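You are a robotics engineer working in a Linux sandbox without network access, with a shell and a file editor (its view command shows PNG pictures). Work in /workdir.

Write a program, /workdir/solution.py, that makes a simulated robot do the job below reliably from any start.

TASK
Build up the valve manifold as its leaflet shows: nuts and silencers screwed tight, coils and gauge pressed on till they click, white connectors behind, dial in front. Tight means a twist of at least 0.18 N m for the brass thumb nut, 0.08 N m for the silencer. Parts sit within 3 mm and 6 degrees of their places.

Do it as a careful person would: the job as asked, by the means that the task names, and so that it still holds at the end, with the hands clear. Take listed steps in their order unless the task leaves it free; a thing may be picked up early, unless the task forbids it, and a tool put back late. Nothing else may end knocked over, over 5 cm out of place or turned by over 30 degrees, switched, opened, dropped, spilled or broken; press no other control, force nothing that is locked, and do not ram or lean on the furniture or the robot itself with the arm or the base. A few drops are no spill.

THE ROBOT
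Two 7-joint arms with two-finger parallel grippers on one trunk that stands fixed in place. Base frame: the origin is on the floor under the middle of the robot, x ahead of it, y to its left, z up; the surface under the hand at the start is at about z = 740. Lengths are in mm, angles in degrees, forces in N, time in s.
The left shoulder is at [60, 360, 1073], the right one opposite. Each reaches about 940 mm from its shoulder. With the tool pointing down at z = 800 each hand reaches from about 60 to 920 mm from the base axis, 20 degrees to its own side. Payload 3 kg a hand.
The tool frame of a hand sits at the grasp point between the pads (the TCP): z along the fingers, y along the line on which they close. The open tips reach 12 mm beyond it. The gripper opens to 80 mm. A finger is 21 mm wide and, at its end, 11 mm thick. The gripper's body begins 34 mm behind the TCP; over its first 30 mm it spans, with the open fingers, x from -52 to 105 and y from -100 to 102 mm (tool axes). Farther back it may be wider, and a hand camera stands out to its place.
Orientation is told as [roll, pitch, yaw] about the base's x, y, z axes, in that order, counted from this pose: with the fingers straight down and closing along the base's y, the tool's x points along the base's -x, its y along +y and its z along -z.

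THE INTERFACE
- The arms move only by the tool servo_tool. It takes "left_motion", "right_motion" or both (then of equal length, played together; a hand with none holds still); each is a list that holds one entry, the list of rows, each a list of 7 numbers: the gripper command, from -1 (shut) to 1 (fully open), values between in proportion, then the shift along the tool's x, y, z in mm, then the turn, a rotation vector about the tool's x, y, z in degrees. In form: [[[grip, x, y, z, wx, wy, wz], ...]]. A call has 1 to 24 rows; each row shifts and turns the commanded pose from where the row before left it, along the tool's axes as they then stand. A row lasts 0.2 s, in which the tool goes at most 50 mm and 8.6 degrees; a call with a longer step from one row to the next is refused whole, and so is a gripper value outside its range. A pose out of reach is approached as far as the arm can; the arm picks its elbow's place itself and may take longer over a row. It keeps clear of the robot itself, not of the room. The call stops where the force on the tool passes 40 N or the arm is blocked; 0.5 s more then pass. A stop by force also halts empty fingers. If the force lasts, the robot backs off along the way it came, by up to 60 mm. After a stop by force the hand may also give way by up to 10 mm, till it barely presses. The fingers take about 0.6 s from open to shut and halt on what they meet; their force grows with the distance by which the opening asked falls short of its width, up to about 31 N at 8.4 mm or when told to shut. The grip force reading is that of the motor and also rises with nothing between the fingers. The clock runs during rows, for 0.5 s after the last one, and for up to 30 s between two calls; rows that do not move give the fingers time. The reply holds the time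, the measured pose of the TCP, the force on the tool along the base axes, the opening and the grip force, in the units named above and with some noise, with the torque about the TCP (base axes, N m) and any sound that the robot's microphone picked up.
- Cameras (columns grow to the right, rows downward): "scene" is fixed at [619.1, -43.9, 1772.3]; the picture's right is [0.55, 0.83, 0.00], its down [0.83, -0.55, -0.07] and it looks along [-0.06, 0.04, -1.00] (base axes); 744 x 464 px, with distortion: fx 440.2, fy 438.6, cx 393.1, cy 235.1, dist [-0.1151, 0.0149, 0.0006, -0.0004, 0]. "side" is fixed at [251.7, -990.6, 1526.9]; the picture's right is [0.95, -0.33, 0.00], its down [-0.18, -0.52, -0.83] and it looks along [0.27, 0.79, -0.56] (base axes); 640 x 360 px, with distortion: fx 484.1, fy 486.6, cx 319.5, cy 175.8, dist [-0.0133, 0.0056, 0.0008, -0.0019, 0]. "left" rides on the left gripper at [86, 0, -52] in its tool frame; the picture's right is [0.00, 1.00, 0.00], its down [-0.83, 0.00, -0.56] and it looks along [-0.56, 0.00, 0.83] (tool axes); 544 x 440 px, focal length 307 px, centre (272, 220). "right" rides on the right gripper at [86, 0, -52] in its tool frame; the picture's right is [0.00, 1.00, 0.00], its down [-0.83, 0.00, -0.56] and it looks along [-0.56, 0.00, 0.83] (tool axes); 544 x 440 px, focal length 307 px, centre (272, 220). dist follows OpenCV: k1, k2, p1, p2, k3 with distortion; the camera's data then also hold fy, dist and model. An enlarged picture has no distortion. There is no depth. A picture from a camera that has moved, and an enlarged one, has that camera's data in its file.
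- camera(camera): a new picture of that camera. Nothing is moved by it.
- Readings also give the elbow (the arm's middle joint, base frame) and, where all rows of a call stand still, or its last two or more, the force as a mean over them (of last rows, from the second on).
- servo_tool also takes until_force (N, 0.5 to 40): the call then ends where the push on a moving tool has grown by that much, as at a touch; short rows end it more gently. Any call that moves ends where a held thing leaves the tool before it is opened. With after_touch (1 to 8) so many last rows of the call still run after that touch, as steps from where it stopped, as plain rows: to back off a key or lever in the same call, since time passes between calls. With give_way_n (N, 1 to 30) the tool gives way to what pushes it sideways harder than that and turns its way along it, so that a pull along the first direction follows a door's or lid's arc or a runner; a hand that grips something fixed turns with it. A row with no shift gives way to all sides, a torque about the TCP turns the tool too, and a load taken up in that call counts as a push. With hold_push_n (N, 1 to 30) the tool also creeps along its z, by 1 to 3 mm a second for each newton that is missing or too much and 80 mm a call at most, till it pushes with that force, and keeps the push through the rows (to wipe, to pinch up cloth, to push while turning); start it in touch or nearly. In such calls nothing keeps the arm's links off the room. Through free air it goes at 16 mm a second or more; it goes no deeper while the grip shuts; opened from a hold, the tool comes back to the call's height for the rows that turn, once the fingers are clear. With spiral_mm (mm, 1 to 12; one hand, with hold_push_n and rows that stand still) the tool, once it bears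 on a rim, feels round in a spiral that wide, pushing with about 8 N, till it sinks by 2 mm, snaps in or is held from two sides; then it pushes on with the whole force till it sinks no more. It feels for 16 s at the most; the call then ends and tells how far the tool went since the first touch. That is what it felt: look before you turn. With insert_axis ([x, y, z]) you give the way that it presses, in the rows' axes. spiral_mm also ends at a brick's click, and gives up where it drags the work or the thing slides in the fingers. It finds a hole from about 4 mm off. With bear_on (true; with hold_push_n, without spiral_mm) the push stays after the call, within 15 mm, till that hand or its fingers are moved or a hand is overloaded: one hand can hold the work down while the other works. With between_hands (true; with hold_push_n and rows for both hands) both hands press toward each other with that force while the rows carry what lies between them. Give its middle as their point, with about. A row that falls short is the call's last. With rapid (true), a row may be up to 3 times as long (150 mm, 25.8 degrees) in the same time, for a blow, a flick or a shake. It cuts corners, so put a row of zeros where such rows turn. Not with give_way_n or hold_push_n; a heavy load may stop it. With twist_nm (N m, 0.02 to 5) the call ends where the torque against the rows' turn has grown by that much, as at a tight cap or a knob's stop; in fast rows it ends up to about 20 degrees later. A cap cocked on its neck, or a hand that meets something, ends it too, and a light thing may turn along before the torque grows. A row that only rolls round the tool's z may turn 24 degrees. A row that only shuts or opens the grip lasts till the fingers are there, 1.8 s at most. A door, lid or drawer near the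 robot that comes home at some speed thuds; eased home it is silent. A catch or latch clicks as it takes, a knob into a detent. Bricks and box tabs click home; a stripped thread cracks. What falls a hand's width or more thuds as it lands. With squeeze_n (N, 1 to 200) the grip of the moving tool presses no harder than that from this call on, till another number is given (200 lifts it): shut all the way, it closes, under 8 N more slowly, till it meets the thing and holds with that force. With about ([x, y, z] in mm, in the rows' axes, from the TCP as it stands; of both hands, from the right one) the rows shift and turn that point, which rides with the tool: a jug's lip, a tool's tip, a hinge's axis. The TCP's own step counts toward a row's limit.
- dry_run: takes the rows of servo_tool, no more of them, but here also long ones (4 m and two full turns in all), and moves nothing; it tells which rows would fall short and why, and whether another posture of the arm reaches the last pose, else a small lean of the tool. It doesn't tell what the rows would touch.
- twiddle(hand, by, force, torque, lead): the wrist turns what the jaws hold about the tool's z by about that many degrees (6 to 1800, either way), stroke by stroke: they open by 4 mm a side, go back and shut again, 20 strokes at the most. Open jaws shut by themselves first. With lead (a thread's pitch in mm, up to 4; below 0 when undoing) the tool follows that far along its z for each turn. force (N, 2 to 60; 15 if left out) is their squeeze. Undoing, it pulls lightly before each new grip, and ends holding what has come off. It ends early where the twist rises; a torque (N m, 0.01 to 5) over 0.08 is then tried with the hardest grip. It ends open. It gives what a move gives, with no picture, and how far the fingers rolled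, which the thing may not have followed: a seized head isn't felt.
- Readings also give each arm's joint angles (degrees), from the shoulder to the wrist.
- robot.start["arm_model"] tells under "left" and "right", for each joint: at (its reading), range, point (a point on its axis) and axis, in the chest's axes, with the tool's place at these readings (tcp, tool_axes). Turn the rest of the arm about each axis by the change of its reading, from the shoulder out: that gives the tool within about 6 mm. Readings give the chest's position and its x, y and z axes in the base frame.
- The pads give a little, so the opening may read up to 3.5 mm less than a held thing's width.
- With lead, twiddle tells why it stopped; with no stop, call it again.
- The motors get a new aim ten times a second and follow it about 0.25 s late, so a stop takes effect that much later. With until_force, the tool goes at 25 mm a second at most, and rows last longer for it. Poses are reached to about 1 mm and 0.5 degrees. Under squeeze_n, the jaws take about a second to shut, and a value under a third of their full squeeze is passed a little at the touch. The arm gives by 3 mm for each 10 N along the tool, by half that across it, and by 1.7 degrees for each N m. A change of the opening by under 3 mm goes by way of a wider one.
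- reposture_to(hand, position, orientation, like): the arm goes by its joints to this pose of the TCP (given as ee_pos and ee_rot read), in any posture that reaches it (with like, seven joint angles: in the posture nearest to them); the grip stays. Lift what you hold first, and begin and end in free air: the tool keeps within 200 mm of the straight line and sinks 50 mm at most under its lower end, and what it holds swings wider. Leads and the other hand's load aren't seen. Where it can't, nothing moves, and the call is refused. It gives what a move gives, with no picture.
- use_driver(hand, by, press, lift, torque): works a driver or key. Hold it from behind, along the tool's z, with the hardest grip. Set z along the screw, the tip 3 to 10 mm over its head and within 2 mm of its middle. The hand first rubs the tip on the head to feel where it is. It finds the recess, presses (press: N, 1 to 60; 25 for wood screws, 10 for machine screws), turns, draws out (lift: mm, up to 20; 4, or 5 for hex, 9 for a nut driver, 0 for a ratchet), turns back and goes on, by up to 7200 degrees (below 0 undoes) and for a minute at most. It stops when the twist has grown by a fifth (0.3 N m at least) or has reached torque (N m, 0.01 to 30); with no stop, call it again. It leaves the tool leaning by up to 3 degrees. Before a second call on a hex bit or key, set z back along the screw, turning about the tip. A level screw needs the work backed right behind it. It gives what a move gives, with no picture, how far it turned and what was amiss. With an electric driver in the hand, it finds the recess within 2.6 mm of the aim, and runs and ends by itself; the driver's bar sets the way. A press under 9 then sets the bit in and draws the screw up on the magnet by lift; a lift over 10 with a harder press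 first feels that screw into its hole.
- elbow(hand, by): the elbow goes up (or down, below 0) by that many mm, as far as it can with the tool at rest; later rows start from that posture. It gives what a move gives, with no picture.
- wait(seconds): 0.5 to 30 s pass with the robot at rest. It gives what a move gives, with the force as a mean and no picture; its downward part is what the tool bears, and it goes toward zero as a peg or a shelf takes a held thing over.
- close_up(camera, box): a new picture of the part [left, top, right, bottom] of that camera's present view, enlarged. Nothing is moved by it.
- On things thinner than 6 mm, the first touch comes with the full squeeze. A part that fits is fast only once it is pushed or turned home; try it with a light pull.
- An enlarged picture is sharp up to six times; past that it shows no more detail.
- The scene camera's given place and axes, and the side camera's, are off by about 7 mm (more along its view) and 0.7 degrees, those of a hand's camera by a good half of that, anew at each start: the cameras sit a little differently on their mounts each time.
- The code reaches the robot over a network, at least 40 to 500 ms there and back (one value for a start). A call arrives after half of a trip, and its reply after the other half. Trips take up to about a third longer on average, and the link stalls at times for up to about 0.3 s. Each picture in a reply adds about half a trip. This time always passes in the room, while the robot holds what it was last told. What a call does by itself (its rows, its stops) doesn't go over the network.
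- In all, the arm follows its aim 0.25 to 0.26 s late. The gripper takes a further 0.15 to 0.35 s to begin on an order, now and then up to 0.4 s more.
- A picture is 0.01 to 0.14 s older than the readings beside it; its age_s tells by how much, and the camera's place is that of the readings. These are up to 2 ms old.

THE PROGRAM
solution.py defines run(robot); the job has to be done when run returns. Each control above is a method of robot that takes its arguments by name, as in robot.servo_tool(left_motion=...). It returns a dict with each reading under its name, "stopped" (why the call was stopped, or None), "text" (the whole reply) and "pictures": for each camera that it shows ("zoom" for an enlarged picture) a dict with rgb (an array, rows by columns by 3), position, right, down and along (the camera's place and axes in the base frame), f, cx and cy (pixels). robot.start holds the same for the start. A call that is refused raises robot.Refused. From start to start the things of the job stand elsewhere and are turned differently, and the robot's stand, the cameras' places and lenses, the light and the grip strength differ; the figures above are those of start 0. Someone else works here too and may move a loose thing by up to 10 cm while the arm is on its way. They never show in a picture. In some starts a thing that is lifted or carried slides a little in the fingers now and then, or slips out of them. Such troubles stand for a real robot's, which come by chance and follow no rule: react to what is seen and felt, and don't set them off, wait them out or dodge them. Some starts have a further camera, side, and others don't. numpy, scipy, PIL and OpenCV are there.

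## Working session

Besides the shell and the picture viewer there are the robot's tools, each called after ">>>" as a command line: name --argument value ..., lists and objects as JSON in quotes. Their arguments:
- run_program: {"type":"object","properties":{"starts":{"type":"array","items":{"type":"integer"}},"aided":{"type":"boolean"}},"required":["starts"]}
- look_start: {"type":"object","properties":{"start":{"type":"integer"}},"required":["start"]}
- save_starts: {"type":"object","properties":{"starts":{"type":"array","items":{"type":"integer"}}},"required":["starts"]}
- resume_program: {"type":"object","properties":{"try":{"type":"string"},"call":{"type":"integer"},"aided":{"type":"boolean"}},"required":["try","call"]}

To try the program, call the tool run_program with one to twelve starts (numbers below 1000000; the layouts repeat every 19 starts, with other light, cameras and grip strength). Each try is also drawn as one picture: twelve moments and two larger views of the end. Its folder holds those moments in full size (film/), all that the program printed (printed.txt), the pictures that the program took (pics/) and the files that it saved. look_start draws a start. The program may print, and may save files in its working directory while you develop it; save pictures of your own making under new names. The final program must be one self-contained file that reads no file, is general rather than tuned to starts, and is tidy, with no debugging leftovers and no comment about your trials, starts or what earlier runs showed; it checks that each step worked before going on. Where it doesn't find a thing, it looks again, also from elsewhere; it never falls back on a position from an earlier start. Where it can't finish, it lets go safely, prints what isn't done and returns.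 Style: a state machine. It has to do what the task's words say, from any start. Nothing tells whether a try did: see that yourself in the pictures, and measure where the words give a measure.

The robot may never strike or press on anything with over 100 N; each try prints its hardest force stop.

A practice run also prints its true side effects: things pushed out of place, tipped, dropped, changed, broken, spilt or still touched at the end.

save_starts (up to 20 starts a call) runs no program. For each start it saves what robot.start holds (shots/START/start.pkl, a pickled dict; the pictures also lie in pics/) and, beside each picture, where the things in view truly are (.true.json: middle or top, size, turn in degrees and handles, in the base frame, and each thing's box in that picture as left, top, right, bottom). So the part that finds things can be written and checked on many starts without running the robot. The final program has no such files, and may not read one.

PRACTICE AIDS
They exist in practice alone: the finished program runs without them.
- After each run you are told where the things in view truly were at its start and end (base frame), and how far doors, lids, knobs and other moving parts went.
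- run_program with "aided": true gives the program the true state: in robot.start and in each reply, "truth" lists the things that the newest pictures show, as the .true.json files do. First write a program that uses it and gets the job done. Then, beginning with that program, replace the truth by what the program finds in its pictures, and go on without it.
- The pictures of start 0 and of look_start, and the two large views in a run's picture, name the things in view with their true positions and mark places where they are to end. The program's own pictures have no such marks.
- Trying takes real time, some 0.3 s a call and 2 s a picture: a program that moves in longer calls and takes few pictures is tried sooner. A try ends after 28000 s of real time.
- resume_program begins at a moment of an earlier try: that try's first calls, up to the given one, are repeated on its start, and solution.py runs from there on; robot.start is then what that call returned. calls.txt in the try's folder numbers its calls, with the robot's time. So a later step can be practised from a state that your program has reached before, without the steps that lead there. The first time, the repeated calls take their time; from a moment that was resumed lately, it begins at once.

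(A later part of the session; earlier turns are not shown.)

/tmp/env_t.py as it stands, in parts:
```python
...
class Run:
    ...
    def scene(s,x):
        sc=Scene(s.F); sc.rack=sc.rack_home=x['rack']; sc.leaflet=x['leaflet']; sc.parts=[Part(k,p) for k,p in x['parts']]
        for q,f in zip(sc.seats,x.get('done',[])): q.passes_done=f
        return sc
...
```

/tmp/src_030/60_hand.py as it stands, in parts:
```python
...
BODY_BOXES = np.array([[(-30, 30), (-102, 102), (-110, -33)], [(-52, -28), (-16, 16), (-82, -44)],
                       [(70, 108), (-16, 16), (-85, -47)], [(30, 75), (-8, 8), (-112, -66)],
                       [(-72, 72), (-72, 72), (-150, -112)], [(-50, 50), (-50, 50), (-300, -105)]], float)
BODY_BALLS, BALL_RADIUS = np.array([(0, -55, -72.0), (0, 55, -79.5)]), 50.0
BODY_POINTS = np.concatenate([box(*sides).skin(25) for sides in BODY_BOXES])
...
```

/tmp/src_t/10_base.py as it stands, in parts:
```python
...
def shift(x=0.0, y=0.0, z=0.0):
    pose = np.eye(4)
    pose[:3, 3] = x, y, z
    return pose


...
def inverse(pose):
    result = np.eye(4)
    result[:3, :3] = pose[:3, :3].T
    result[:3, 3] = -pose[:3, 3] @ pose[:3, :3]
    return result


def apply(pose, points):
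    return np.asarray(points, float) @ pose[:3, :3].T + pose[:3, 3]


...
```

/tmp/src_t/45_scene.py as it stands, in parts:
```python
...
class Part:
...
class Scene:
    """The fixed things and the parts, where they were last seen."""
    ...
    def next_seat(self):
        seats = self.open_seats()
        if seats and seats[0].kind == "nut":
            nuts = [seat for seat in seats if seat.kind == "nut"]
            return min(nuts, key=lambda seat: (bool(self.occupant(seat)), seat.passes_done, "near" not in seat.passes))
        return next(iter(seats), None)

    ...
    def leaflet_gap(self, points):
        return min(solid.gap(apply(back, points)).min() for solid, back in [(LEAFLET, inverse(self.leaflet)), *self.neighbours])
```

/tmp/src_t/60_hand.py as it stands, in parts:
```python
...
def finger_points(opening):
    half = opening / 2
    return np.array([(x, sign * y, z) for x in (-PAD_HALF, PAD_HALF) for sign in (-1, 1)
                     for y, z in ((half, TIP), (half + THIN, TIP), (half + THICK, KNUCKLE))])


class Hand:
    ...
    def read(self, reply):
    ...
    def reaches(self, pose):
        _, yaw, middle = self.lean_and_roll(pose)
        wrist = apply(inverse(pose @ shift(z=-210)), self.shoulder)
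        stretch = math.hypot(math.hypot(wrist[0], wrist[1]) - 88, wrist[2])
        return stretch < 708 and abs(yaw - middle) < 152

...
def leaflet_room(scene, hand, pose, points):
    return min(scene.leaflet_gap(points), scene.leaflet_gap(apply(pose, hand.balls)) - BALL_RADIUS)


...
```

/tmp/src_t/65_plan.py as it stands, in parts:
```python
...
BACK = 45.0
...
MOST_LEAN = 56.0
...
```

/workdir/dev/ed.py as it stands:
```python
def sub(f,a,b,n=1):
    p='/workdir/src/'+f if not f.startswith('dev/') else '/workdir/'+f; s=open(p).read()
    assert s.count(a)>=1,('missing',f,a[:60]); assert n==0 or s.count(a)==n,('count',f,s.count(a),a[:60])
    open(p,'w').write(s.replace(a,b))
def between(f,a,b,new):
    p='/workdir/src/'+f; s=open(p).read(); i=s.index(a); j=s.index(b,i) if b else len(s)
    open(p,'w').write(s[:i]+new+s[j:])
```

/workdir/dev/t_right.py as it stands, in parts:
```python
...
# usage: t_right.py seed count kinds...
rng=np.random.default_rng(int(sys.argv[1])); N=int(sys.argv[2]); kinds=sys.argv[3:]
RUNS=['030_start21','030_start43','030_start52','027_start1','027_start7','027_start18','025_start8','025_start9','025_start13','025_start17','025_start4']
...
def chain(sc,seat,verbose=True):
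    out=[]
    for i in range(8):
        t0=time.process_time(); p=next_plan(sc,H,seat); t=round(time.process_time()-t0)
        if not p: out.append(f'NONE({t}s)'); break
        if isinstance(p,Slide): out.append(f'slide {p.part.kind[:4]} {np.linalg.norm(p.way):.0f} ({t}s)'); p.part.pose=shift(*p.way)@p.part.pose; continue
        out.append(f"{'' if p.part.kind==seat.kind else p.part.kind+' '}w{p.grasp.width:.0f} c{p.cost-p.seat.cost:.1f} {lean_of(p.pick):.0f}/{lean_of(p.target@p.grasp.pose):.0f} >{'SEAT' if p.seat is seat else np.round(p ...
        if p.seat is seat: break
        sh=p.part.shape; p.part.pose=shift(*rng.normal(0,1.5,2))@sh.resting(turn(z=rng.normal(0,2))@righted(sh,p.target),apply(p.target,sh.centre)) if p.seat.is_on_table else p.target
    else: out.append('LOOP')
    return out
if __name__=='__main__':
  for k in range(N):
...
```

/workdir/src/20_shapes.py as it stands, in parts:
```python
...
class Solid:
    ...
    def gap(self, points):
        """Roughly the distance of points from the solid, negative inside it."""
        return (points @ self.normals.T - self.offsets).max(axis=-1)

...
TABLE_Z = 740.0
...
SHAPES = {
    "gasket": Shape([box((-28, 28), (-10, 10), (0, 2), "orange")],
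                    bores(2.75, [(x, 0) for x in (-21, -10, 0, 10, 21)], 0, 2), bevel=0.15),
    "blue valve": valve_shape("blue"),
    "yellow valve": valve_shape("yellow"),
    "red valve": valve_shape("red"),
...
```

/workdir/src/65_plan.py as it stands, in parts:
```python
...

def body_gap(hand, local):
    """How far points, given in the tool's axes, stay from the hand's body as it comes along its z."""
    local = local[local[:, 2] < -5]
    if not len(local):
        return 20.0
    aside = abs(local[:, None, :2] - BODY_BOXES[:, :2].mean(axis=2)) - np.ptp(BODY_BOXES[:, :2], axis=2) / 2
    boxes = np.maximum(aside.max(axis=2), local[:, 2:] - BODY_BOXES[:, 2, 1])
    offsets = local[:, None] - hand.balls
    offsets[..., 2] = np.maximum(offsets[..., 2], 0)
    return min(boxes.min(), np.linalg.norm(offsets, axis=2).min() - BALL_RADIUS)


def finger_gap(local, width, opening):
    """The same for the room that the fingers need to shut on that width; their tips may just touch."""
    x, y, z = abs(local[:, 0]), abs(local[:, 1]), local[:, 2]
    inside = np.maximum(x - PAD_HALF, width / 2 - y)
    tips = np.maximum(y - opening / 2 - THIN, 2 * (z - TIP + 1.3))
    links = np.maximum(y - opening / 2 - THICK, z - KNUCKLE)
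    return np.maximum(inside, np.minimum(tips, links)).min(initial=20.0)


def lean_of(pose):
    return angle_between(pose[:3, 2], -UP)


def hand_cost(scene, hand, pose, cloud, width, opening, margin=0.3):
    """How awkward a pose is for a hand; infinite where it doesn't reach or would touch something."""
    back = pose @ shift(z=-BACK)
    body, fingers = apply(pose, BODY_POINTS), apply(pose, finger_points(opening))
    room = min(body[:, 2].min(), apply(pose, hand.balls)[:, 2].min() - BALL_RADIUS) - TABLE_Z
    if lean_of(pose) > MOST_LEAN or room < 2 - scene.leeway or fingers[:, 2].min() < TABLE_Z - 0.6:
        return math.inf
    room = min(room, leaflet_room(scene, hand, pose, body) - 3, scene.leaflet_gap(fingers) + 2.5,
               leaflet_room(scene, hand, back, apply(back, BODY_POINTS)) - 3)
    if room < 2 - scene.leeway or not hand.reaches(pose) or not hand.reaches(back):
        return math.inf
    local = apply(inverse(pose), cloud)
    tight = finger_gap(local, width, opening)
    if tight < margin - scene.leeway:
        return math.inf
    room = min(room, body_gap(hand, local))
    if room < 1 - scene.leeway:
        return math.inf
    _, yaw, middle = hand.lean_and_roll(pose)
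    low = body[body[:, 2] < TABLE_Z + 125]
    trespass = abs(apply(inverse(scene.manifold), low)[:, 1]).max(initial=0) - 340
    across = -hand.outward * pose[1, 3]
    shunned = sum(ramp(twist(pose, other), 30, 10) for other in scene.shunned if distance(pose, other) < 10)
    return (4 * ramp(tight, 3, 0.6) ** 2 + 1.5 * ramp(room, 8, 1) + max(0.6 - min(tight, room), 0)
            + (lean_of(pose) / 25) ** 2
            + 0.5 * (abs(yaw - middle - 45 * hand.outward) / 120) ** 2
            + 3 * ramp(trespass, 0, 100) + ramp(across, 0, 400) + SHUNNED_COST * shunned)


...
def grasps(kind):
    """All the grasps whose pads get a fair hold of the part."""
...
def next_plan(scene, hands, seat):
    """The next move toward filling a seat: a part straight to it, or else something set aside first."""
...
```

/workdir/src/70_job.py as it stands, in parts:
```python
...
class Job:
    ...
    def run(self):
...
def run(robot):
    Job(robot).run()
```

```bash
cd /workdir; cat src/50_find.py; cat src/40_fit.py
```

```text
# ---------------------------------------------------------------- finding things

LOOKS_LIKE = {"steel": ("black", "white"), "black": ("steel",), "brass": ("yellow",)}
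RANDOM = np.random.default_rng(0)


def evidence(view, colour, things, width):
    """Positive where the view shows that colour on something new, negative where it shows another."""
    like = likeness(view.smoothed(), colour).astype(np.float32)
    unsure, explained = (np.zeros(like.shape, np.uint8) for _ in range(2))
    bodies = [(finger_solids(round(view.opening)), view.tool)] + [(shape.solids, pose) for shape, pose in things]
    for solids, pose in bodies:
        for solid in solids:
            corners = view.project(apply(pose, solid.corners)).clip(-4000, 4000)
            is_alike = solid.colour in LOOKS_LIKE.get(colour, ()) * (solids is not RACK.solids) + (None, colour)
            cv2.fillConvexPoly(explained if is_alike else unsure, cv2.convexHull(corners.round().astype(np.int32)), 1)
    explained = cv2.dilate(explained, disc(2))
    like[explained > 0] = 0
    too_wide = round((2.2 if colour in GREYS else 2.7) * width * view.magnification)
    like -= cv2.morphologyEx(like, cv2.MORPH_OPEN, np.ones((too_wide, too_wide), np.uint8))
    image = cv2.GaussianBlur(np.maximum(1.7 * like, np.maximum(0.45 * unsure, 0.65 * explained)) - 0.7, (0, 0), 1.2)
    image[[0, -1]] = image[:, [0, -1]] = 0
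    return image.astype(np.float32)


def hot_spots(scene, views, images, spacing, count):
    """The places over the bench at which most views show the colour."""
    grid = apply(scene.manifold, plane_grid(np.arange(BENCH_FRONT, 290, 4), np.arange(-500, 460, 4)))
    images = [cv2.GaussianBlur(np.maximum(image, 0), (0, 0), 4 * view.magnification) for view, image in zip(views, images)]
    layers, heights = [], TABLE_Z + vec(2, 11, 21, 32, 44, 56, 68)
    for height in heights:
        grid[..., 2] = height
        total, seen = 0, 0.5
        for view, image in zip(views, images):
            pixels = view.project(grid)
            covered = view.covers(pixels)
            total, seen = total + covered * sample(image, pixels), seen + covered
        in_front = LEAFLET.gap(apply(inverse(scene.leaflet), grid)) > 0
        layers.append(total / seen * in_front * (1 - 0.002 * (height - TABLE_Z)))
    heat, level, found = np.max(layers, axis=0) * (1 - 0.6 * scene.abroad(grid)), np.argmax(layers, axis=0), []
    while len(found) < count and heat.max() > 0.12:
        best = np.unravel_index(heat.argmax(), heat.shape)
        found.append(vec(*grid[best][:2], heights[level[best]]))
        heat[np.linalg.norm(grid - grid[best], axis=-1) < spacing] = 0
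    return found


def colour_scores(shape, rotations, centres, views, images):
    """For many poses at once, the area of the shape on which the views show its colours."""
    total = 0
    for view, by_colour in zip(views, images):
        camera = inverse(view.camera)
        to_camera, middles = (camera[:3, :3] @ rotations).astype(np.float32), apply(camera, centres).astype(np.float32)
        sight = -(unit(middles)[:, None] @ to_camera)[:, 0]
        score = 0
        for colour, points, areas in shape.patches:
            local = (points - shape.centre).astype(np.float32) @ to_camera.transpose(0, 2, 1) + middles[:, None]
            pixels = view.centre + view.focal * local[..., :2] / np.maximum(local[..., 2:], 1)
            score += (np.maximum(sight @ areas.T, 0) * sample(by_colour[colour], pixels)).sum(axis=1)
        total += np.where(score > 0, score, 0.5 * score)
    return total / len(views)


def match_colours(shape, spot, views, images, is_plain):
    """The poses near a spot in which the shape covers most of its colours.

    A plain pose is the shape's first rest on the table; otherwise it may lie or lean anyhow.
    """
    count, kept, brood = (500, 2, 50) if is_plain else (2400, 8, 40)
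    rests = Rotation.from_rotvec([swing(rest + 1e-6, UP) for rest in shape.rests[:1 if is_plain else None]], degrees=True)
    props = RANDOM.choice([0] if is_plain else [0, 0.25, 0.8], (count, 1))
    turns = (Rotation.from_euler("z", RANDOM.uniform(0, 360, (count, 1)), degrees=True)
             * Rotation.from_rotvec(RANDOM.normal(size=(count, 3)) * props) * rests[RANDOM.integers(len(rests), size=count)])
    centres = spot + RANDOM.normal(0, 3 + 0.12 * shape.radius, (count, 3)) - 100 * UP * (props == 0)
    for spread in (1.0, 0.7, 0.5, 0.35, 0.2, None):
        rotations = turns.as_matrix()
        lowest = TABLE_Z - (rotations[:, 2] @ (shape.corners - shape.centre).T).min(axis=1)
        centres[:, 2] = np.maximum(centres[:, 2], lowest)
        scores = colour_scores(shape, rotations, centres, views, images)
        scores -= abs(scores) * 0.003 * (centres[:, 2] - lowest)
        best, left = [], scores.copy()
        for _ in range(kept):
            best.append(left.argmax())
            left[rotations[:, :, shape.main_axis] @ rotations[best[-1], :, shape.main_axis] > 0.9] = -np.inf
        if spread is None:
            return [shift(*centres[k]) @ turn(*turns[k].as_rotvec(degrees=True)) @ shift(*-shape.centre)
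                    for k in best[:kept // 2] if scores[k] > 0.6 * max(scores.max(), 1)]
        parents = np.repeat(best, brood)
        steps = RANDOM.normal(0, spread, (len(parents), 6))
        steps[::brood] = 0
        steps[:, 2:5] *= RANDOM.random((len(parents), 1)) < (0 if is_plain else 0.6)
        turns = Rotation.from_rotvec(steps[:, 3:] * 5 / shape.radius) * turns[parents]
        centres = centres[parents] + steps[:, :3] * (3 + 0.06 * shape.radius) * (1, 1, 0.6)


def nearest_views(views, point, count=4):
    """The views that show a point best."""
    showing = [view for view in views if in_sight(view, point[None], ())[0]]
    return sorted(showing, key=lambda view: -view.scale(point) * (1 + view.covers(view.project(point), 40)))[:count]


def candidates(scene, shape, views, is_plain):
    """Yields poses in which a shape would explain colours that nothing in the scene explains."""
    width = np.median(np.ptp(shape.corners, axis=0))
    images = {view: {colour: evidence(view, colour, scene.things() + [(LEAFLET, scene.leaflet)], width)
                     for colour, _, _ in shape.patches} for view in views}
    for spot in hot_spots(scene, views, [images[view][shape.colour] for view in views], 12 + shape.radius / 2, 8):
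        chosen = nearest_views(views, spot)
        if chosen:
            yield from match_colours(shape, spot, chosen, [images[view] for view in chosen], is_plain)


def find(scene, shape, views, guesses=()):
    """Yields, best first, the poses of a shape that the views show and the scene doesn't hold yet."""
    def rated(pose, is_final):
        chosen = nearest_views(views, apply(pose, shape.centre))
        if not chosen or not scene.is_free(shape, pose, 0.45):
            return 0, pose
        if is_final:
            result = fit(shape, pose, chosen, scene.things(), scene.floors(shape, pose))
        else:
            result = Fit(shape, refine(shape, pose, chosen, scene.things(), 3 + shape.radius / 30), chosen, scene.things())
        rating = result.agreement * scene.plausibility(shape, result.pose) * min(0.7 + 0.15 * len(chosen), 1)
        return rating * scene.is_free(shape, result.pose), result.pose

    rough = []
    for poses, least in ((guesses, 1.4), (candidates(scene, shape, views, True), 1.4),
                         (candidates(scene, shape, views, False), 1.0)):
        rough = sorted(rough + [rated(pose, False) for pose in poses], key=lambda entry: -entry[0])
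        while True:
            rough = [entry for entry in rough if entry[0] > 0.6 * shape.least_agreement and scene.is_free(shape, entry[1])]
            final = [rated(pose, True) for _, pose in rough[:1 if least > 1 else 3]]
            rating, pose = max(final, key=lambda entry: entry[0], default=(0, None))
            if rating < least * shape.least_agreement:
                break
            yield pose


def find_leaflet(manifold, views):
    """The pose of the leaflet behind the manifold in which all views agree on its print, or None."""
    grid = plane_grid(np.arange(30, 140, 1.5), np.arange(-200, 150, 1.5))[..., ::-1]
    best = 0.3, None
    for foot in range(170, 320, 2):
        pose = leaflet_pose(manifold, foot)
        prints = []
        for view in views:
            pixels = view.project(apply(pose, grid))
            flat = cv2.GaussianBlur(sample(view.grey(), pixels), (0, 0), 1.0)
            prints.append((flat - cv2.GaussianBlur(flat, (0, 0), 6), view.covers(pixels) & (pixels[..., 1] < 335)))
        scores = [np.corrcoef(first[seen & also], second[seen & also])[0, 1]
                  for (first, seen), (second, also) in itertools.combinations(prints, 2) if (seen & also).sum() > 1500]
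        if scores and np.mean(scores) > best[0]:
            best = np.mean(scores), pose
    return best[1]


def find_rack(scene, views):
    """Finds the rack afresh; its ribs repeat, so a fit is tried at each of their steps, and turned round."""
    starts, scene.rack = [] if scene.rack is None else [scene.rack], None
    for pose in itertools.islice(find(scene, RACK, views), 1):
        starts += [RACK.resting(turn(z=heading(pose[:3, 0])) @ twin, apply(pose, RACK.centre)) @ shift(y=y)
                   for twin in HALF_TURNS for y in range(-100, 101, 50)]
    poses = [refine(RACK, start, views, scene.things(), 3.0, LEVEL) for start in starts]
    scene.rack = max(poses, key=lambda pose: Fit(RACK, pose, views, scene.things()).agreement, default=None)
    scene.rack_home = scene.rack if scene.rack_home is None else scene.rack_home


def review(scene, views, subject=None):
    """Corrects the poses of the parts that the views show well, and forgets those that are gone.

    Returns the parts that the views bear out only weakly.
    """
    loose, doubtful = scene.loose(), []
    for part in sorted(scene.parts, key=lambda part: part is not subject):
        shape, others = part.shape, scene.things(part)
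        skin = apply(part.pose, shape.skin[::7])
        showing = [view for view in views if part is subject or in_sight(view, skin, others).mean() > 0.7]
        if len(showing) < 2:
            continue
        is_settled = part is not subject and part not in loose
        if is_settled and Fit(shape, part.pose, showing, others).agreement > 0.6 * shape.least_agreement:
            continue
        result = fit(shape, part.pose, showing, others, scene.floors(shape, part.pose))
        certainty = result.agreement / shape.least_agreement
        is_known = any(other is shape and is_double(shape, result.pose, pose) for other, pose in others)
        if certainty < (0.8 if part is subject else 0.55) or is_known:
            scene.parts.remove(part)
            continue
        if certainty > 0.8:
            part.pose = result.pose
        if certainty < 1.2 and not is_settled:
            doubtful.append(part)
    return doubtful


def take_stock(scene, views, is_whole):
    """Brings the scene up to date with the views, and adds the missing things that they show.

    With views of the whole bench, the rack and the doubtful parts are sought afresh.
    """
    doubtful = review(scene, views)
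    for kind in ("blue valve", "yellow valve", "red valve", "block", "gasket", "nut", "coil", "gauge", "silencer", "bar"):
        if kind == "coil" and is_whole:
            find_rack(scene, views)
        doubted = [part for part in doubtful if part.kind == kind and is_whole]
        scene.parts = [part for part in scene.parts if part not in doubted]
        missing = sum(seat.kind == kind for seat in scene.seats) - sum(part.kind == kind for part in scene.parts)
        guesses = scene.stands(SHAPES[kind]) + [part.pose for part in doubted]
        for pose in itertools.islice(find(scene, SHAPES[kind], views, guesses), missing):
            scene.parts.append(Part(kind, pose))
# ---------------------------------------------------------------- fitting shapes to pictures

FREE = vec(0.01, 0.01, 0.01, 0.01, 0.01, 0.01)
LEVEL = vec(0.01, 0.01, 50, 50, 50, 0.01)
BETWEEN_PADS = vec(10, 5, 0.1, 5, 0.5, 5)
ALONG_PADS = vec(0.05, 5, 0.1, 5, 0.5, 5)
LENGTHWISE_STEPS = (0, -5, 5, -10, 10, -15, 15, -20, 20)


@functools.cache
def finger_solids(opening):
    half = opening / 2
    outlines = ([(-7, half), (11.5, half), (11.5, half + 15), (-7, half + 15)],
                [(-36, half + 9), (-7, half + 6), (-7, half + 16), (-25, half + 26), (-36, half + 26)])
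    return [Solid([(z, sign * y) for z, y in outline][::sign], -10, 10, None, turn(y=-90))
            for outline in outlines for sign in (1, -1)]


def in_sight(view, points, others, grow=1.0):
    """Which points are in the picture, and hidden neither by the fingers nor by other things."""
    eye = view.camera[:3, 3]
    seen = view.covers(view.project(points), 4) & ((points - eye) @ view.camera[:3, 2] > 20)
    middle = points.mean(axis=0)
    spread = np.linalg.norm(points - middle, axis=1).max()
    sight = unit(eye - middle)
    for solids, pose, margin in [(finger_solids(round(view.opening)), view.tool, grow)] + [(s.solids, p, -0.6) for s, p in others]:
        back = inverse(pose)
        centres = apply(pose, [solid.centre for solid in solids]) - middle
        aside = np.linalg.norm(np.cross(centres, sight), axis=1)
        for solid, offset in zip(solids, aside):
            if offset < solid.radius + spread + 2:
                seen &= ~solid.hides(apply(back, points), apply(back, eye), margin)
    return seen


class Edges:
    """The edges that one view shows near those of a shape in a pose."""

    def __init__(self, shape, pose, view, others, reach):
        eye = apply(inverse(pose), view.camera[:3, 3])
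        sight = eye - shape.points
        first, second = ((normals * sight).sum(axis=1) > 0 for normals in (shape.first, shape.second))
        chosen = np.flatnonzero((first != second) | (first & second & ~shape.blends))
        for solid in shape.solids:
            chosen = chosen[~solid.hides(shape.points[chosen], eye, -0.5)]
        self.total = len(chosen)
        if len(chosen):
            chosen = chosen[in_sight(view, apply(pose, shape.points[chosen]), others)]
        self.count = len(chosen)
        if not self.count:
            return
        self.index, self.shape = chosen, shape
        local = shape.points[chosen]
        points = apply(pose, local)
        across = unit(np.cross(shape.tangents[chosen], sight[chosen]))
        across *= np.sign((across * shape.outward[chosen]).sum(axis=1, keepdims=True) + 1e-9)
        self.jacobian = np.c_[across, np.radians(np.cross(local - shape.centre, across))]
        self.pixel = float(1 / view.scale(points).mean())
        step = max(0.7 * self.pixel, reach / 12)
        span = math.ceil(reach / step) + 3
        offsets = np.arange(-span, span + 1) * step
        lines = local[:, None] + offsets[:, None] * across[:, None]
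        along = shape.tangents[chosen][:, None] * np.where(shape.is_ring[chosen], 0.3, 0.6)[:, None, None]
        image = view.smoothed(step / self.pixel)
        colours = np.mean([sample(image, view.project(apply(pose, lines + k * along))) for k in (-1, 0, 1)], axis=0)
        roots = np.sqrt(colours + 0.02)
        change = np.linalg.norm(roots[:, 2:] - roots[:, :-2], axis=-1)
        strength = change / (change + 0.035)
        like = np.zeros(colours.shape[:2], np.float32)
        for colour in set(shape.colours[chosen]):
            rows = shape.colours[chosen] == colour
            like[rows] = np.maximum(likeness(colours[rows], colour), 0.4 * (colour in ("steel", "white")))
        self.is_outline = (first != second)[chosen] | shape.is_ring[chosen]
        inside, outside = np.maximum(like[:, :-6], like[:, 1:-5]), np.minimum(like[:, 6:], like[:, 5:-1])
        fits = np.where(self.is_outline[:, None], inside * (1 - 0.5 * outside), np.maximum(inside, outside))
        before, here, after = change[:, 1:-3], change[:, 2:-2], change[:, 3:-1]
        peaks = strength[:, 2:-2] * (0.15 + 0.85 * fits) * (here > before) * (here >= after)
        places = offsets[3:-3] + step * np.clip(0.5 * (after - before) / (2 * here - before - after + 1e-6), -0.5, 0.5)
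        best = np.argsort(-peaks, axis=1)[:, :4]
        self.places, self.peaks = np.take_along_axis(places, best, 1), np.take_along_axis(peaks, best, 1)

    def support(self):
        """For each edge point, how well the picture bears it out, from 0 to 1."""
        width = math.hypot(self.shape.roughness, 0.7 * self.pixel)
        return (self.peaks * np.exp(-0.5 * (self.places / width) ** 2)).max(axis=1)


def nudge(shape, pose, change):
    """The pose shifted and turned about the shape's centre, in its own axes."""
    return pose @ shift(*(shape.centre + change[:3])) @ turn(*change[3:]) @ shift(*-shape.centre)


def refine(shape, pose, views, others=(), reach=3.0, stiffness=FREE, frame=None):
    """Moves the shape till its edges lie on those of the views.

    stiffness weighs the shifts and turns that lead away from the given pose, along the axes
    of the frame, or else along those of the base and about the shape's centre.
    """
    start = pose
    frame = shift(*apply(pose, shape.centre)) if frame is None else frame
    lever = np.cross(np.eye(3), apply(inverse(pose), frame[:3, 3]) - shape.centre).T
    to_frame = np.kron(np.eye(2), (inverse(frame) @ pose)[:3, :3])
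    to_frame[:3, 3:] = to_frame[:3, :3] @ np.radians(lever)
    spring = to_frame.T @ np.diag(stiffness) @ to_frame
    for reach in [r for r in (reach, reach / 2, reach / 4) if r > 1.2] + [1.2, 0.8]:
        found = [edges for edges in (Edges(shape, pose, view, others, max(reach, 2 / view.scale(pose[:3, 3])))
                                     for view in views) if edges.count]
        if not found:
            break
        jacobian, places, peaks = (np.concatenate([getattr(edges, name) for edges in found])
                                   for name in ("jacobian", "places", "peaks"))
        blur = np.concatenate([np.full(edges.count, 0.7 * edges.pixel) for edges in found])[:, None]
        back = np.r_[apply(inverse(pose) @ start, shape.centre) - shape.centre, rotation_vector(inverse(pose) @ start)]
        change = np.zeros(6)
        for width in np.geomspace(0.6 * reach, 0.2 * reach, 8):
            variance = width ** 2 + blur ** 2
            weights = peaks ** 2 * np.exp(-0.5 * (places - (jacobian @ change)[:, None]) ** 2 / variance)
            weights /= (weights.sum(axis=1, keepdims=True) + 0.08) * variance * 20
            change = np.linalg.solve((jacobian.T * weights.sum(axis=1)) @ jacobian + spring,
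                                     jacobian.T @ (weights * places).sum(axis=1) + spring @ back)
        pose = nudge(shape, pose, change)
    return pose


class Fit:
    """A pose of a shape, and how well some views bear it out."""

    def __init__(self, shape, pose, views, others=()):
        self.shape, self.pose, self.views, self.others = shape, pose, views, others
        found = [Edges(shape, pose, view, others, max(1.2, 2.5 / view.scale(pose[:3, 3]))) for view in views]
        found = [edges for edges in found if edges.count > 0.2 * edges.total]
        support = np.concatenate([[0]] + [edges.support() for edges in found])
        weights = np.concatenate([[1]] + [np.where(edges.is_outline, 1, 0.5) / edges.pixel for edges in found])
        self.agreement, self.weight = float(support @ weights / weights.sum()), weights.sum()

    def merit(self):
        """A measure for choosing between poses of one thing; it counts the colours of small features too."""
        total = (self.agreement - 0.12) * self.weight * (1 + 0.05 * self.pose[2, 2])
        features = [patch for patch in self.shape.patches if patch[0] != self.shape.colour]
        for view, (colour, points, areas) in itertools.product(self.views, features):
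            eye, placed_points = apply(inverse(self.pose), view.camera[:3, 3]), apply(self.pose, points)
            seen = in_sight(view, placed_points, self.others) & ~self.shape.solids[0].hides(points, eye, -0.3)
            like = likeness(sample(view.smoothed(), view.project(placed_points)[None]), colour)[0]
            total += 0.2 * view.scale(self.pose[:3, 3]) * (seen * np.maximum(areas @ unit(eye), 0)) @ (like - 0.4)
        return total


@functools.cache
def lookalikes(shape):
    """The turns that leave a shape's main body about where it was."""
    body, found = shape.solids[0], []
    for rotation in Rotation.create_group("O").as_rotvec(degrees=True):
        change = shift(*body.centre) @ turn(*rotation) @ shift(*-body.centre)
        if body.gap(apply(change, body.corners)).max() < 2.5:
            found.append(change)
    return found


def righted(shape, pose):
    """The pose turned into the shape's nearest rest."""
    up = min(shape.rests @ pose[:3, :3].T, key=lambda rest: angle_between(rest, UP))
    return placed(turn(*swing(up, UP)) @ pose, pose[:3, 3])


def laid_down(shape, pose, eye, floor):
    """The pose at rest that looks about the same from the eye, or None.

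    The shape stands upright with its origin at the floor's height, or without one lies on the table.
    """
    centre = apply(pose, shape.centre)
    level = shape.resting(righted(shape, pose) if floor is None else turn(*swing(pose[:3, 2], UP)) @ pose, centre)
    if floor is not None:
        level[2, 3] = floor
    rise = apply(level, shape.centre)[2] - centre[2]
    if twist(level, pose) > 9 or not -5 < rise < 8:
        return None
    return shift(*(rise * (centre - eye)[:2] / (centre - eye)[2])) @ level


def fit(shape, pose, views, others, floors):
    """The best fit near a pose.

    It also tries the shape moved along its length, turned round, and at rest on the table or a floor.
    """
    pose = refine(shape, pose, views, others)
    if shape.is_flat:
        starts = [pose @ shift(*step * np.eye(3)[shape.main_axis]) for step in LENGTHWISE_STEPS]
        pose = max((Fit(shape, refine(shape, start, views, others), views, others) for start in starts),
                   key=lambda option: option.agreement).pose
    turned = [Fit(shape, pose @ change, views, others) for change in lookalikes(shape)]
    fits = []
    for option in sorted(turned, key=lambda option: -option.merit)[:1 + len(turned) // 8]:
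        free = refine(shape, option.pose, views, others, 2.0)
        if apply(free, shape.corners)[:, 2].min() > TABLE_Z - 1.5:
            fits.append(Fit(shape, free, views, others))
        for floor in (None, *floors):
            level = laid_down(shape, free, views[-1].camera[:3, 3], floor)
            if level is not None:
                fits.append(Fit(shape, refine(shape, level, views, others, 2.0, LEVEL), views, others))
                fits[-1].merit *= 1.07
    return max(fits, key=lambda option: option.merit, default=Fit(shape, pose, (), others))


def fit_held(shape, pose, view, contact):
    """The best fit of a part that may have slid between the pads, or swivelled about their contact.

    One view tells little of depth, so a slide along the pads is believed only if it is plain to see.
    """
    closing = view.tool[:3, 1]
    sideways = unit(np.cross(closing, UP))
    frame = shift(*apply(view.tool, contact))
    frame[:3, :3] = np.stack([sideways, closing, np.cross(sideways, closing)], axis=1)
    changes = [(0, drop, angle, BETWEEN_PADS) for drop in (0, -3, 3, 7, 11) for angle in (0, -10, 10, -22, 22)]
    changes += [(step, drop, 0, ALONG_PADS) for step in LENGTHWISE_STEPS for drop in (0, 4)]
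    options = []
    for step, drop, angle, stiffness in changes:
        start = frame @ shift(step, 0, -drop) @ turn(y=angle) @ inverse(frame) @ pose
        result = Fit(shape, refine(shape, start, [view], (), 3.0, stiffness, frame), [view])
        doubt = 0.05 * bool(options) + 0.012 * abs(drop) + 0.006 * abs(angle) + 0.05 * (stiffness is ALONG_PADS)
        if stiffness is BETWEEN_PADS or abs(apply(result.pose - pose, shape.centre) @ sideways) > 2.5:
            options.append((result.agreement * (1 - doubt), result))
    return max(options, key=lambda option: option[0])[1]
```

```bash
cd /workdir; ls /tmp/case_*; cat > /tmp/prof.py <<'E'
exec(open('/workdir/dev/t_right.py').read().replace("rng=np.random.default_rng(int(sys.argv[1])); N=int(sys.argv[2]); kinds=sys.argv[3:]","rng=np.random.default_rng(0)").replace("__name__=='__main__'","False"))
def load(f):
    name,t,m,rack,lf,parts,done=pickle.load(open(f,'rb')); sc=Scene(m); sc.rack=sc.rack_home=rack; sc.leaflet=lf; sc.parts=[Part(k,p) for k,p in parts]
    for q,d in zip(sc.seats,done): q.passes_done=d
    return sc
if __name__=='__main__':
  import cProfile,pstats
  for k in SHAPES: t=time.time(); n=len(grasps(k)); print(k,n,round(time.time()-t,1),len(SHAPES[k].hull))
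  sc=load(sys.argv[1]); seat=sc.next_seat()
  cProfile.run('p=next_plan(sc,H,seat)','/tmp/pr'); pstats.Stats('/tmp/pr').sort_stats('cumtime').print_stats(28)
E
OMP_NUM_THREADS=1 timeout 550 python /tmp/prof.py $(ls /tmp/case_*blo.pkl | head -1) | cut -c1-150
```

```text
/tmp/case_1_0_blo.pkl
/tmp/case_1_0_blu.pkl
/tmp/case_1_0_coi.pkl
gasket 6004 1.7 462
blue valve 7860 3.3 1060
yellow valve 7860 3.2 1060
red valve 7860 3.2 1060
block 8256 2.4 590
bar 3992 1.1 902
nut 368 0.1 384
coil 5744 2.1 676
silencer 1488 0.7 546
gauge 9808 4.5 954
Tue Dec 22 00:06:13 2026    /tmp/pr

         13424091 function calls (13267762 primitive calls) in 115.195 seconds

   Ordered by: cumulative time
   List reduced from 214 to 28 due to restriction <28>

   ncalls  tottime  percall  cumtime  percall filename:lineno(function)
        1    0.000    0.000  115.195  115.195 {built-in method builtins.exec}
        1    0.000    0.000  115.194  115.194 <string>:1(<module>)
        1    0.000    0.000  115.194  115.194 /workdir/src/65_plan.py:440(next_plan)
        1    0.000    0.000  115.175  115.175 {built-in method builtins.next}
        3    0.000    0.000  115.175   38.392 /workdir/src/65_plan.py:459(plans)
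        2    0.000    0.000  115.103   57.552 /workdir/src/65_plan.py:451(moves)
        1    0.001    0.001  115.103  115.103 /workdir/src/65_plan.py:326(righting_plan)
       35    1.381    0.039  113.609    3.246 /workdir/src/65_plan.py:222(best_plan)
    37323    1.909    0.000  104.805    0.003 /workdir/src/65_plan.py:36(hand_cost)
235053/78724    0.764    0.000   90.397    0.001 {built-in method builtins.min}
    42924    0.460    0.000   79.849    0.002 /workdir/src/65_plan.py:249(<genexpr>)
    28616    0.293    0.000   79.389    0.003 /workdir/src/65_plan.py:237(pick_cost)
        1    0.000    0.000   76.938   76.938 /workdir/src/65_plan.py:319(stopovers)
       32    0.001    0.000   76.937    2.404 /workdir/src/65_plan.py:309(onward_cost)
    96315    0.556    0.000   38.406    0.000 /workdir/src/45_scene.py:175(leaflet_gap)
    38526    0.256    0.000   35.109    0.001 /workdir/src/60_hand.py:191(leaflet_room)
   385260    1.278    0.000   34.037    0.000 /workdir/src/45_scene.py:176(<genexpr>)
  1038384   28.328    0.000   28.328    0.000 {method 'reduce' of 'numpy.ufunc' objects}
    13485   13.416    0.001   28.150    0.002 /workdir/src/65_plan.py:11(body_gap)
   322340    0.652    0.000   21.572    0.000 {method 'max' of 'numpy.ndarray' objects}
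   302230    7.694    0.000   18.562    0.000 /workdir/src/20_shapes.py:35(gap)
   529406   16.465    0.000   16.883    0.000 /workdir/src/10_base.py:54(apply)
    35985    1.701    0.000   15.786    0.000 /workdir/src/60_hand.py:46(lean_and_roll)
    29023    0.498    0.000   14.874    0.001 /workdir/src/60_hand.py:53(reaches)
    38441    0.966    0.000   11.792    0.000 /workdir/src/10_base.py:75(swing)
    96700    0.658    0.000   10.782    0.000 /workdir/src/20_shapes.py:132(gap)
```

```bash
cd /workdir; cp -r src /tmp/src_0005; cat dev/ed.py; cat > /tmp/e.py <<'E'
exec(open('/workdir/dev/ed.py').read())
sub('20_shapes',"""        return (points @ self.normals.T - self.offsets).max(axis=-1)""","""        return (np.inner(self.normals, points).T - self.offsets).T.max(axis=0)""")
between('65_plan','def body_gap','def finger_gap','''def body_gap(hand, local):
    """How far points, given in the tool's axes, stay from the hand's body as it comes along its z."""
    x, y, z = local[local[:, 2] < -12].T.copy()
    boxes = [np.max([left - x, x - right, near - y, y - far, z - front], axis=0)
             for (left, right), (near, far), (_, front) in BODY_BOXES]
    balls = [np.sqrt((x - a) ** 2 + (y - b) ** 2 + np.maximum(z - c, 0) ** 2) - BALL_RADIUS for a, b, c in hand.balls]
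    return np.min(boxes + balls, initial=10.0)


''')
between('65_plan','def hand_cost','    _, yaw, middle','''def table_room(hand, pose):
    heights = [(BODY_POINTS @ pose[2, :3]).min(), (hand.balls @ pose[2, :3]).min() - BALL_RADIUS]
    return min(heights) + pose[2, 3] - TABLE_Z


def hand_cost(scene, hand, pose, cloud, width, opening, margin=0.3):
    """How awkward a pose is for a hand; infinite where it doesn't reach or would touch something."""
    back, fingers, room = pose @ shift(z=-BACK), apply(pose, finger_points(opening)), table_room(hand, pose)
    if lean_of(pose) > MOST_LEAN or room < 2 - scene.leeway or fingers[:, 2].min() < TABLE_Z - 0.6 or not hand.reaches(pose):
        return math.inf
    local = apply(inverse(pose), cloud)
    tight = finger_gap(local, width, opening)
    if tight < margin - scene.leeway:
        return math.inf
    room, body = min(room, body_gap(hand, local)), apply(pose, BODY_POINTS)
    if room < 1 - scene.leeway or not hand.reaches(back):
        return math.inf
    aloof = min(leaflet_room(scene, hand, pose, body) - 3, scene.leaflet_gap(fingers) + 2.5,
                leaflet_room(scene, hand, back, apply(back, BODY_POINTS)) - 3)
    if aloof < 2 - scene.leeway:
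        return math.inf
    room = min(room, aloof)
''')
E
python /tmp/e.py; sed -i 's/^  for k in SHAPES.*/  [grasps(k) for k in ("block","coil","blue valve")]; print(len(BODY_POINTS))/' /tmp/prof.py; OMP_NUM_THREADS=1 timeout 550 python /tmp/prof.py /tmp/case_1_0_blo.pkl | cut -c1-150
```

```text
def sub(f,a,b,n=1):
    p='/workdir/src/'+f if not f.startswith('dev/') else '/workdir/'+f; s=open(p).read()
    assert s.count(a)>=1,('missing',f,a[:60]); assert n==0 or s.count(a)==n,('count',f,s.count(a),a[:60])
    open(p,'w').write(s.replace(a,b))
def between(f,a,b,new):
    p='/workdir/src/'+f; s=open(p).read(); i=s.index(a); j=s.index(b,i) if b else len(s)
    open(p,'w').write(s[:i]+new+s[j:])
641
Tue Dec 22 00:08:38 2026    /tmp/pr

         13424091 function calls (13267762 primitive calls) in 114.250 seconds

   Ordered by: cumulative time
   List reduced from 214 to 28 due to restriction <28>

   ncalls  tottime  percall  cumtime  percall filename:lineno(function)
        1    0.000    0.000  114.250  114.250 {built-in method builtins.exec}
        1    0.000    0.000  114.249  114.249 <string>:1(<module>)
        1    0.000    0.000  114.249  114.249 /workdir/src/65_plan.py:440(next_plan)
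        1    0.000    0.000  114.230  114.230 {built-in method builtins.next}
        3    0.000    0.000  114.230   38.077 /workdir/src/65_plan.py:459(plans)
        2    0.000    0.000  114.151   57.076 /workdir/src/65_plan.py:451(moves)
        1    0.000    0.000  114.151  114.151 /workdir/src/65_plan.py:326(righting_plan)
       35    1.449    0.041  112.671    3.219 /workdir/src/65_plan.py:222(best_plan)
    37323    1.985    0.000  103.549    0.003 /workdir/src/65_plan.py:36(hand_cost)
235053/78724    0.814    0.000   89.253    0.001 {built-in method builtins.min}
    42924    0.492    0.000   78.969    0.002 /workdir/src/65_plan.py:249(<genexpr>)
    28616    0.309    0.000   78.477    0.003 /workdir/src/65_plan.py:237(pick_cost)
        1    0.000    0.000   77.986   77.986 /workdir/src/65_plan.py:319(stopovers)
       32    0.001    0.000   77.986    2.437 /workdir/src/65_plan.py:309(onward_cost)
    96315    0.614    0.000   38.366    0.000 /workdir/src/45_scene.py:175(leaflet_gap)
    38526    0.273    0.000   35.010    0.001 /workdir/src/60_hand.py:191(leaflet_room)
   385260    1.284    0.000   33.736    0.000 /workdir/src/45_scene.py:176(<genexpr>)
  1038384   27.321    0.000   27.321    0.000 {method 'reduce' of 'numpy.ufunc' objects}
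    13485   11.605    0.001   25.688    0.002 /workdir/src/65_plan.py:11(body_gap)
   322340    0.706    0.000   20.677    0.000 {method 'max' of 'numpy.ndarray' objects}
   302230    7.435    0.000   17.971    0.000 /workdir/src/20_shapes.py:35(gap)
   529406   16.681    0.000   17.101    0.000 /workdir/src/10_base.py:54(apply)
    35985    1.818    0.000   16.296    0.000 /workdir/src/60_hand.py:46(lean_and_roll)
    29023    0.549    0.000   15.374    0.001 /workdir/src/60_hand.py:53(reaches)
    38441    1.009    0.000   11.998    0.000 /workdir/src/10_base.py:75(swing)
    96700    0.728    0.000   10.985    0.000 /workdir/src/20_shapes.py:132(gap)

Traceback (most recent call last):
  File "/tmp/e.py", line 2, in <module>
    sub('20_shapes',"""        return (points @ self.normals.T - self.offsets).max(axis=-1)""","""        return (np.inner(self.normals, points).T - self.offsets).T.max(axis=0)""")
    ~~~^^^^^^^^^^^^^^^^^^^^^^^^^^^^^^^^^^^^^^^^^^^^^^^^^^^^^^^^^^^^^^^^^^^^^^^^^^^^^^^^^^^^^^^^^^^^^^^^^^^^^^^^^^^^^^^^^^^^^^^^^^^^^^^^^^^^^^^^^^^^^^^^^^^^^^^^^^^^^^^^^^^^^^^^^^^^^
  File "<string>", line 2, in sub
FileNotFoundError: [Errno 2] No such file or directory: '/workdir/src/20_shapes'
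```

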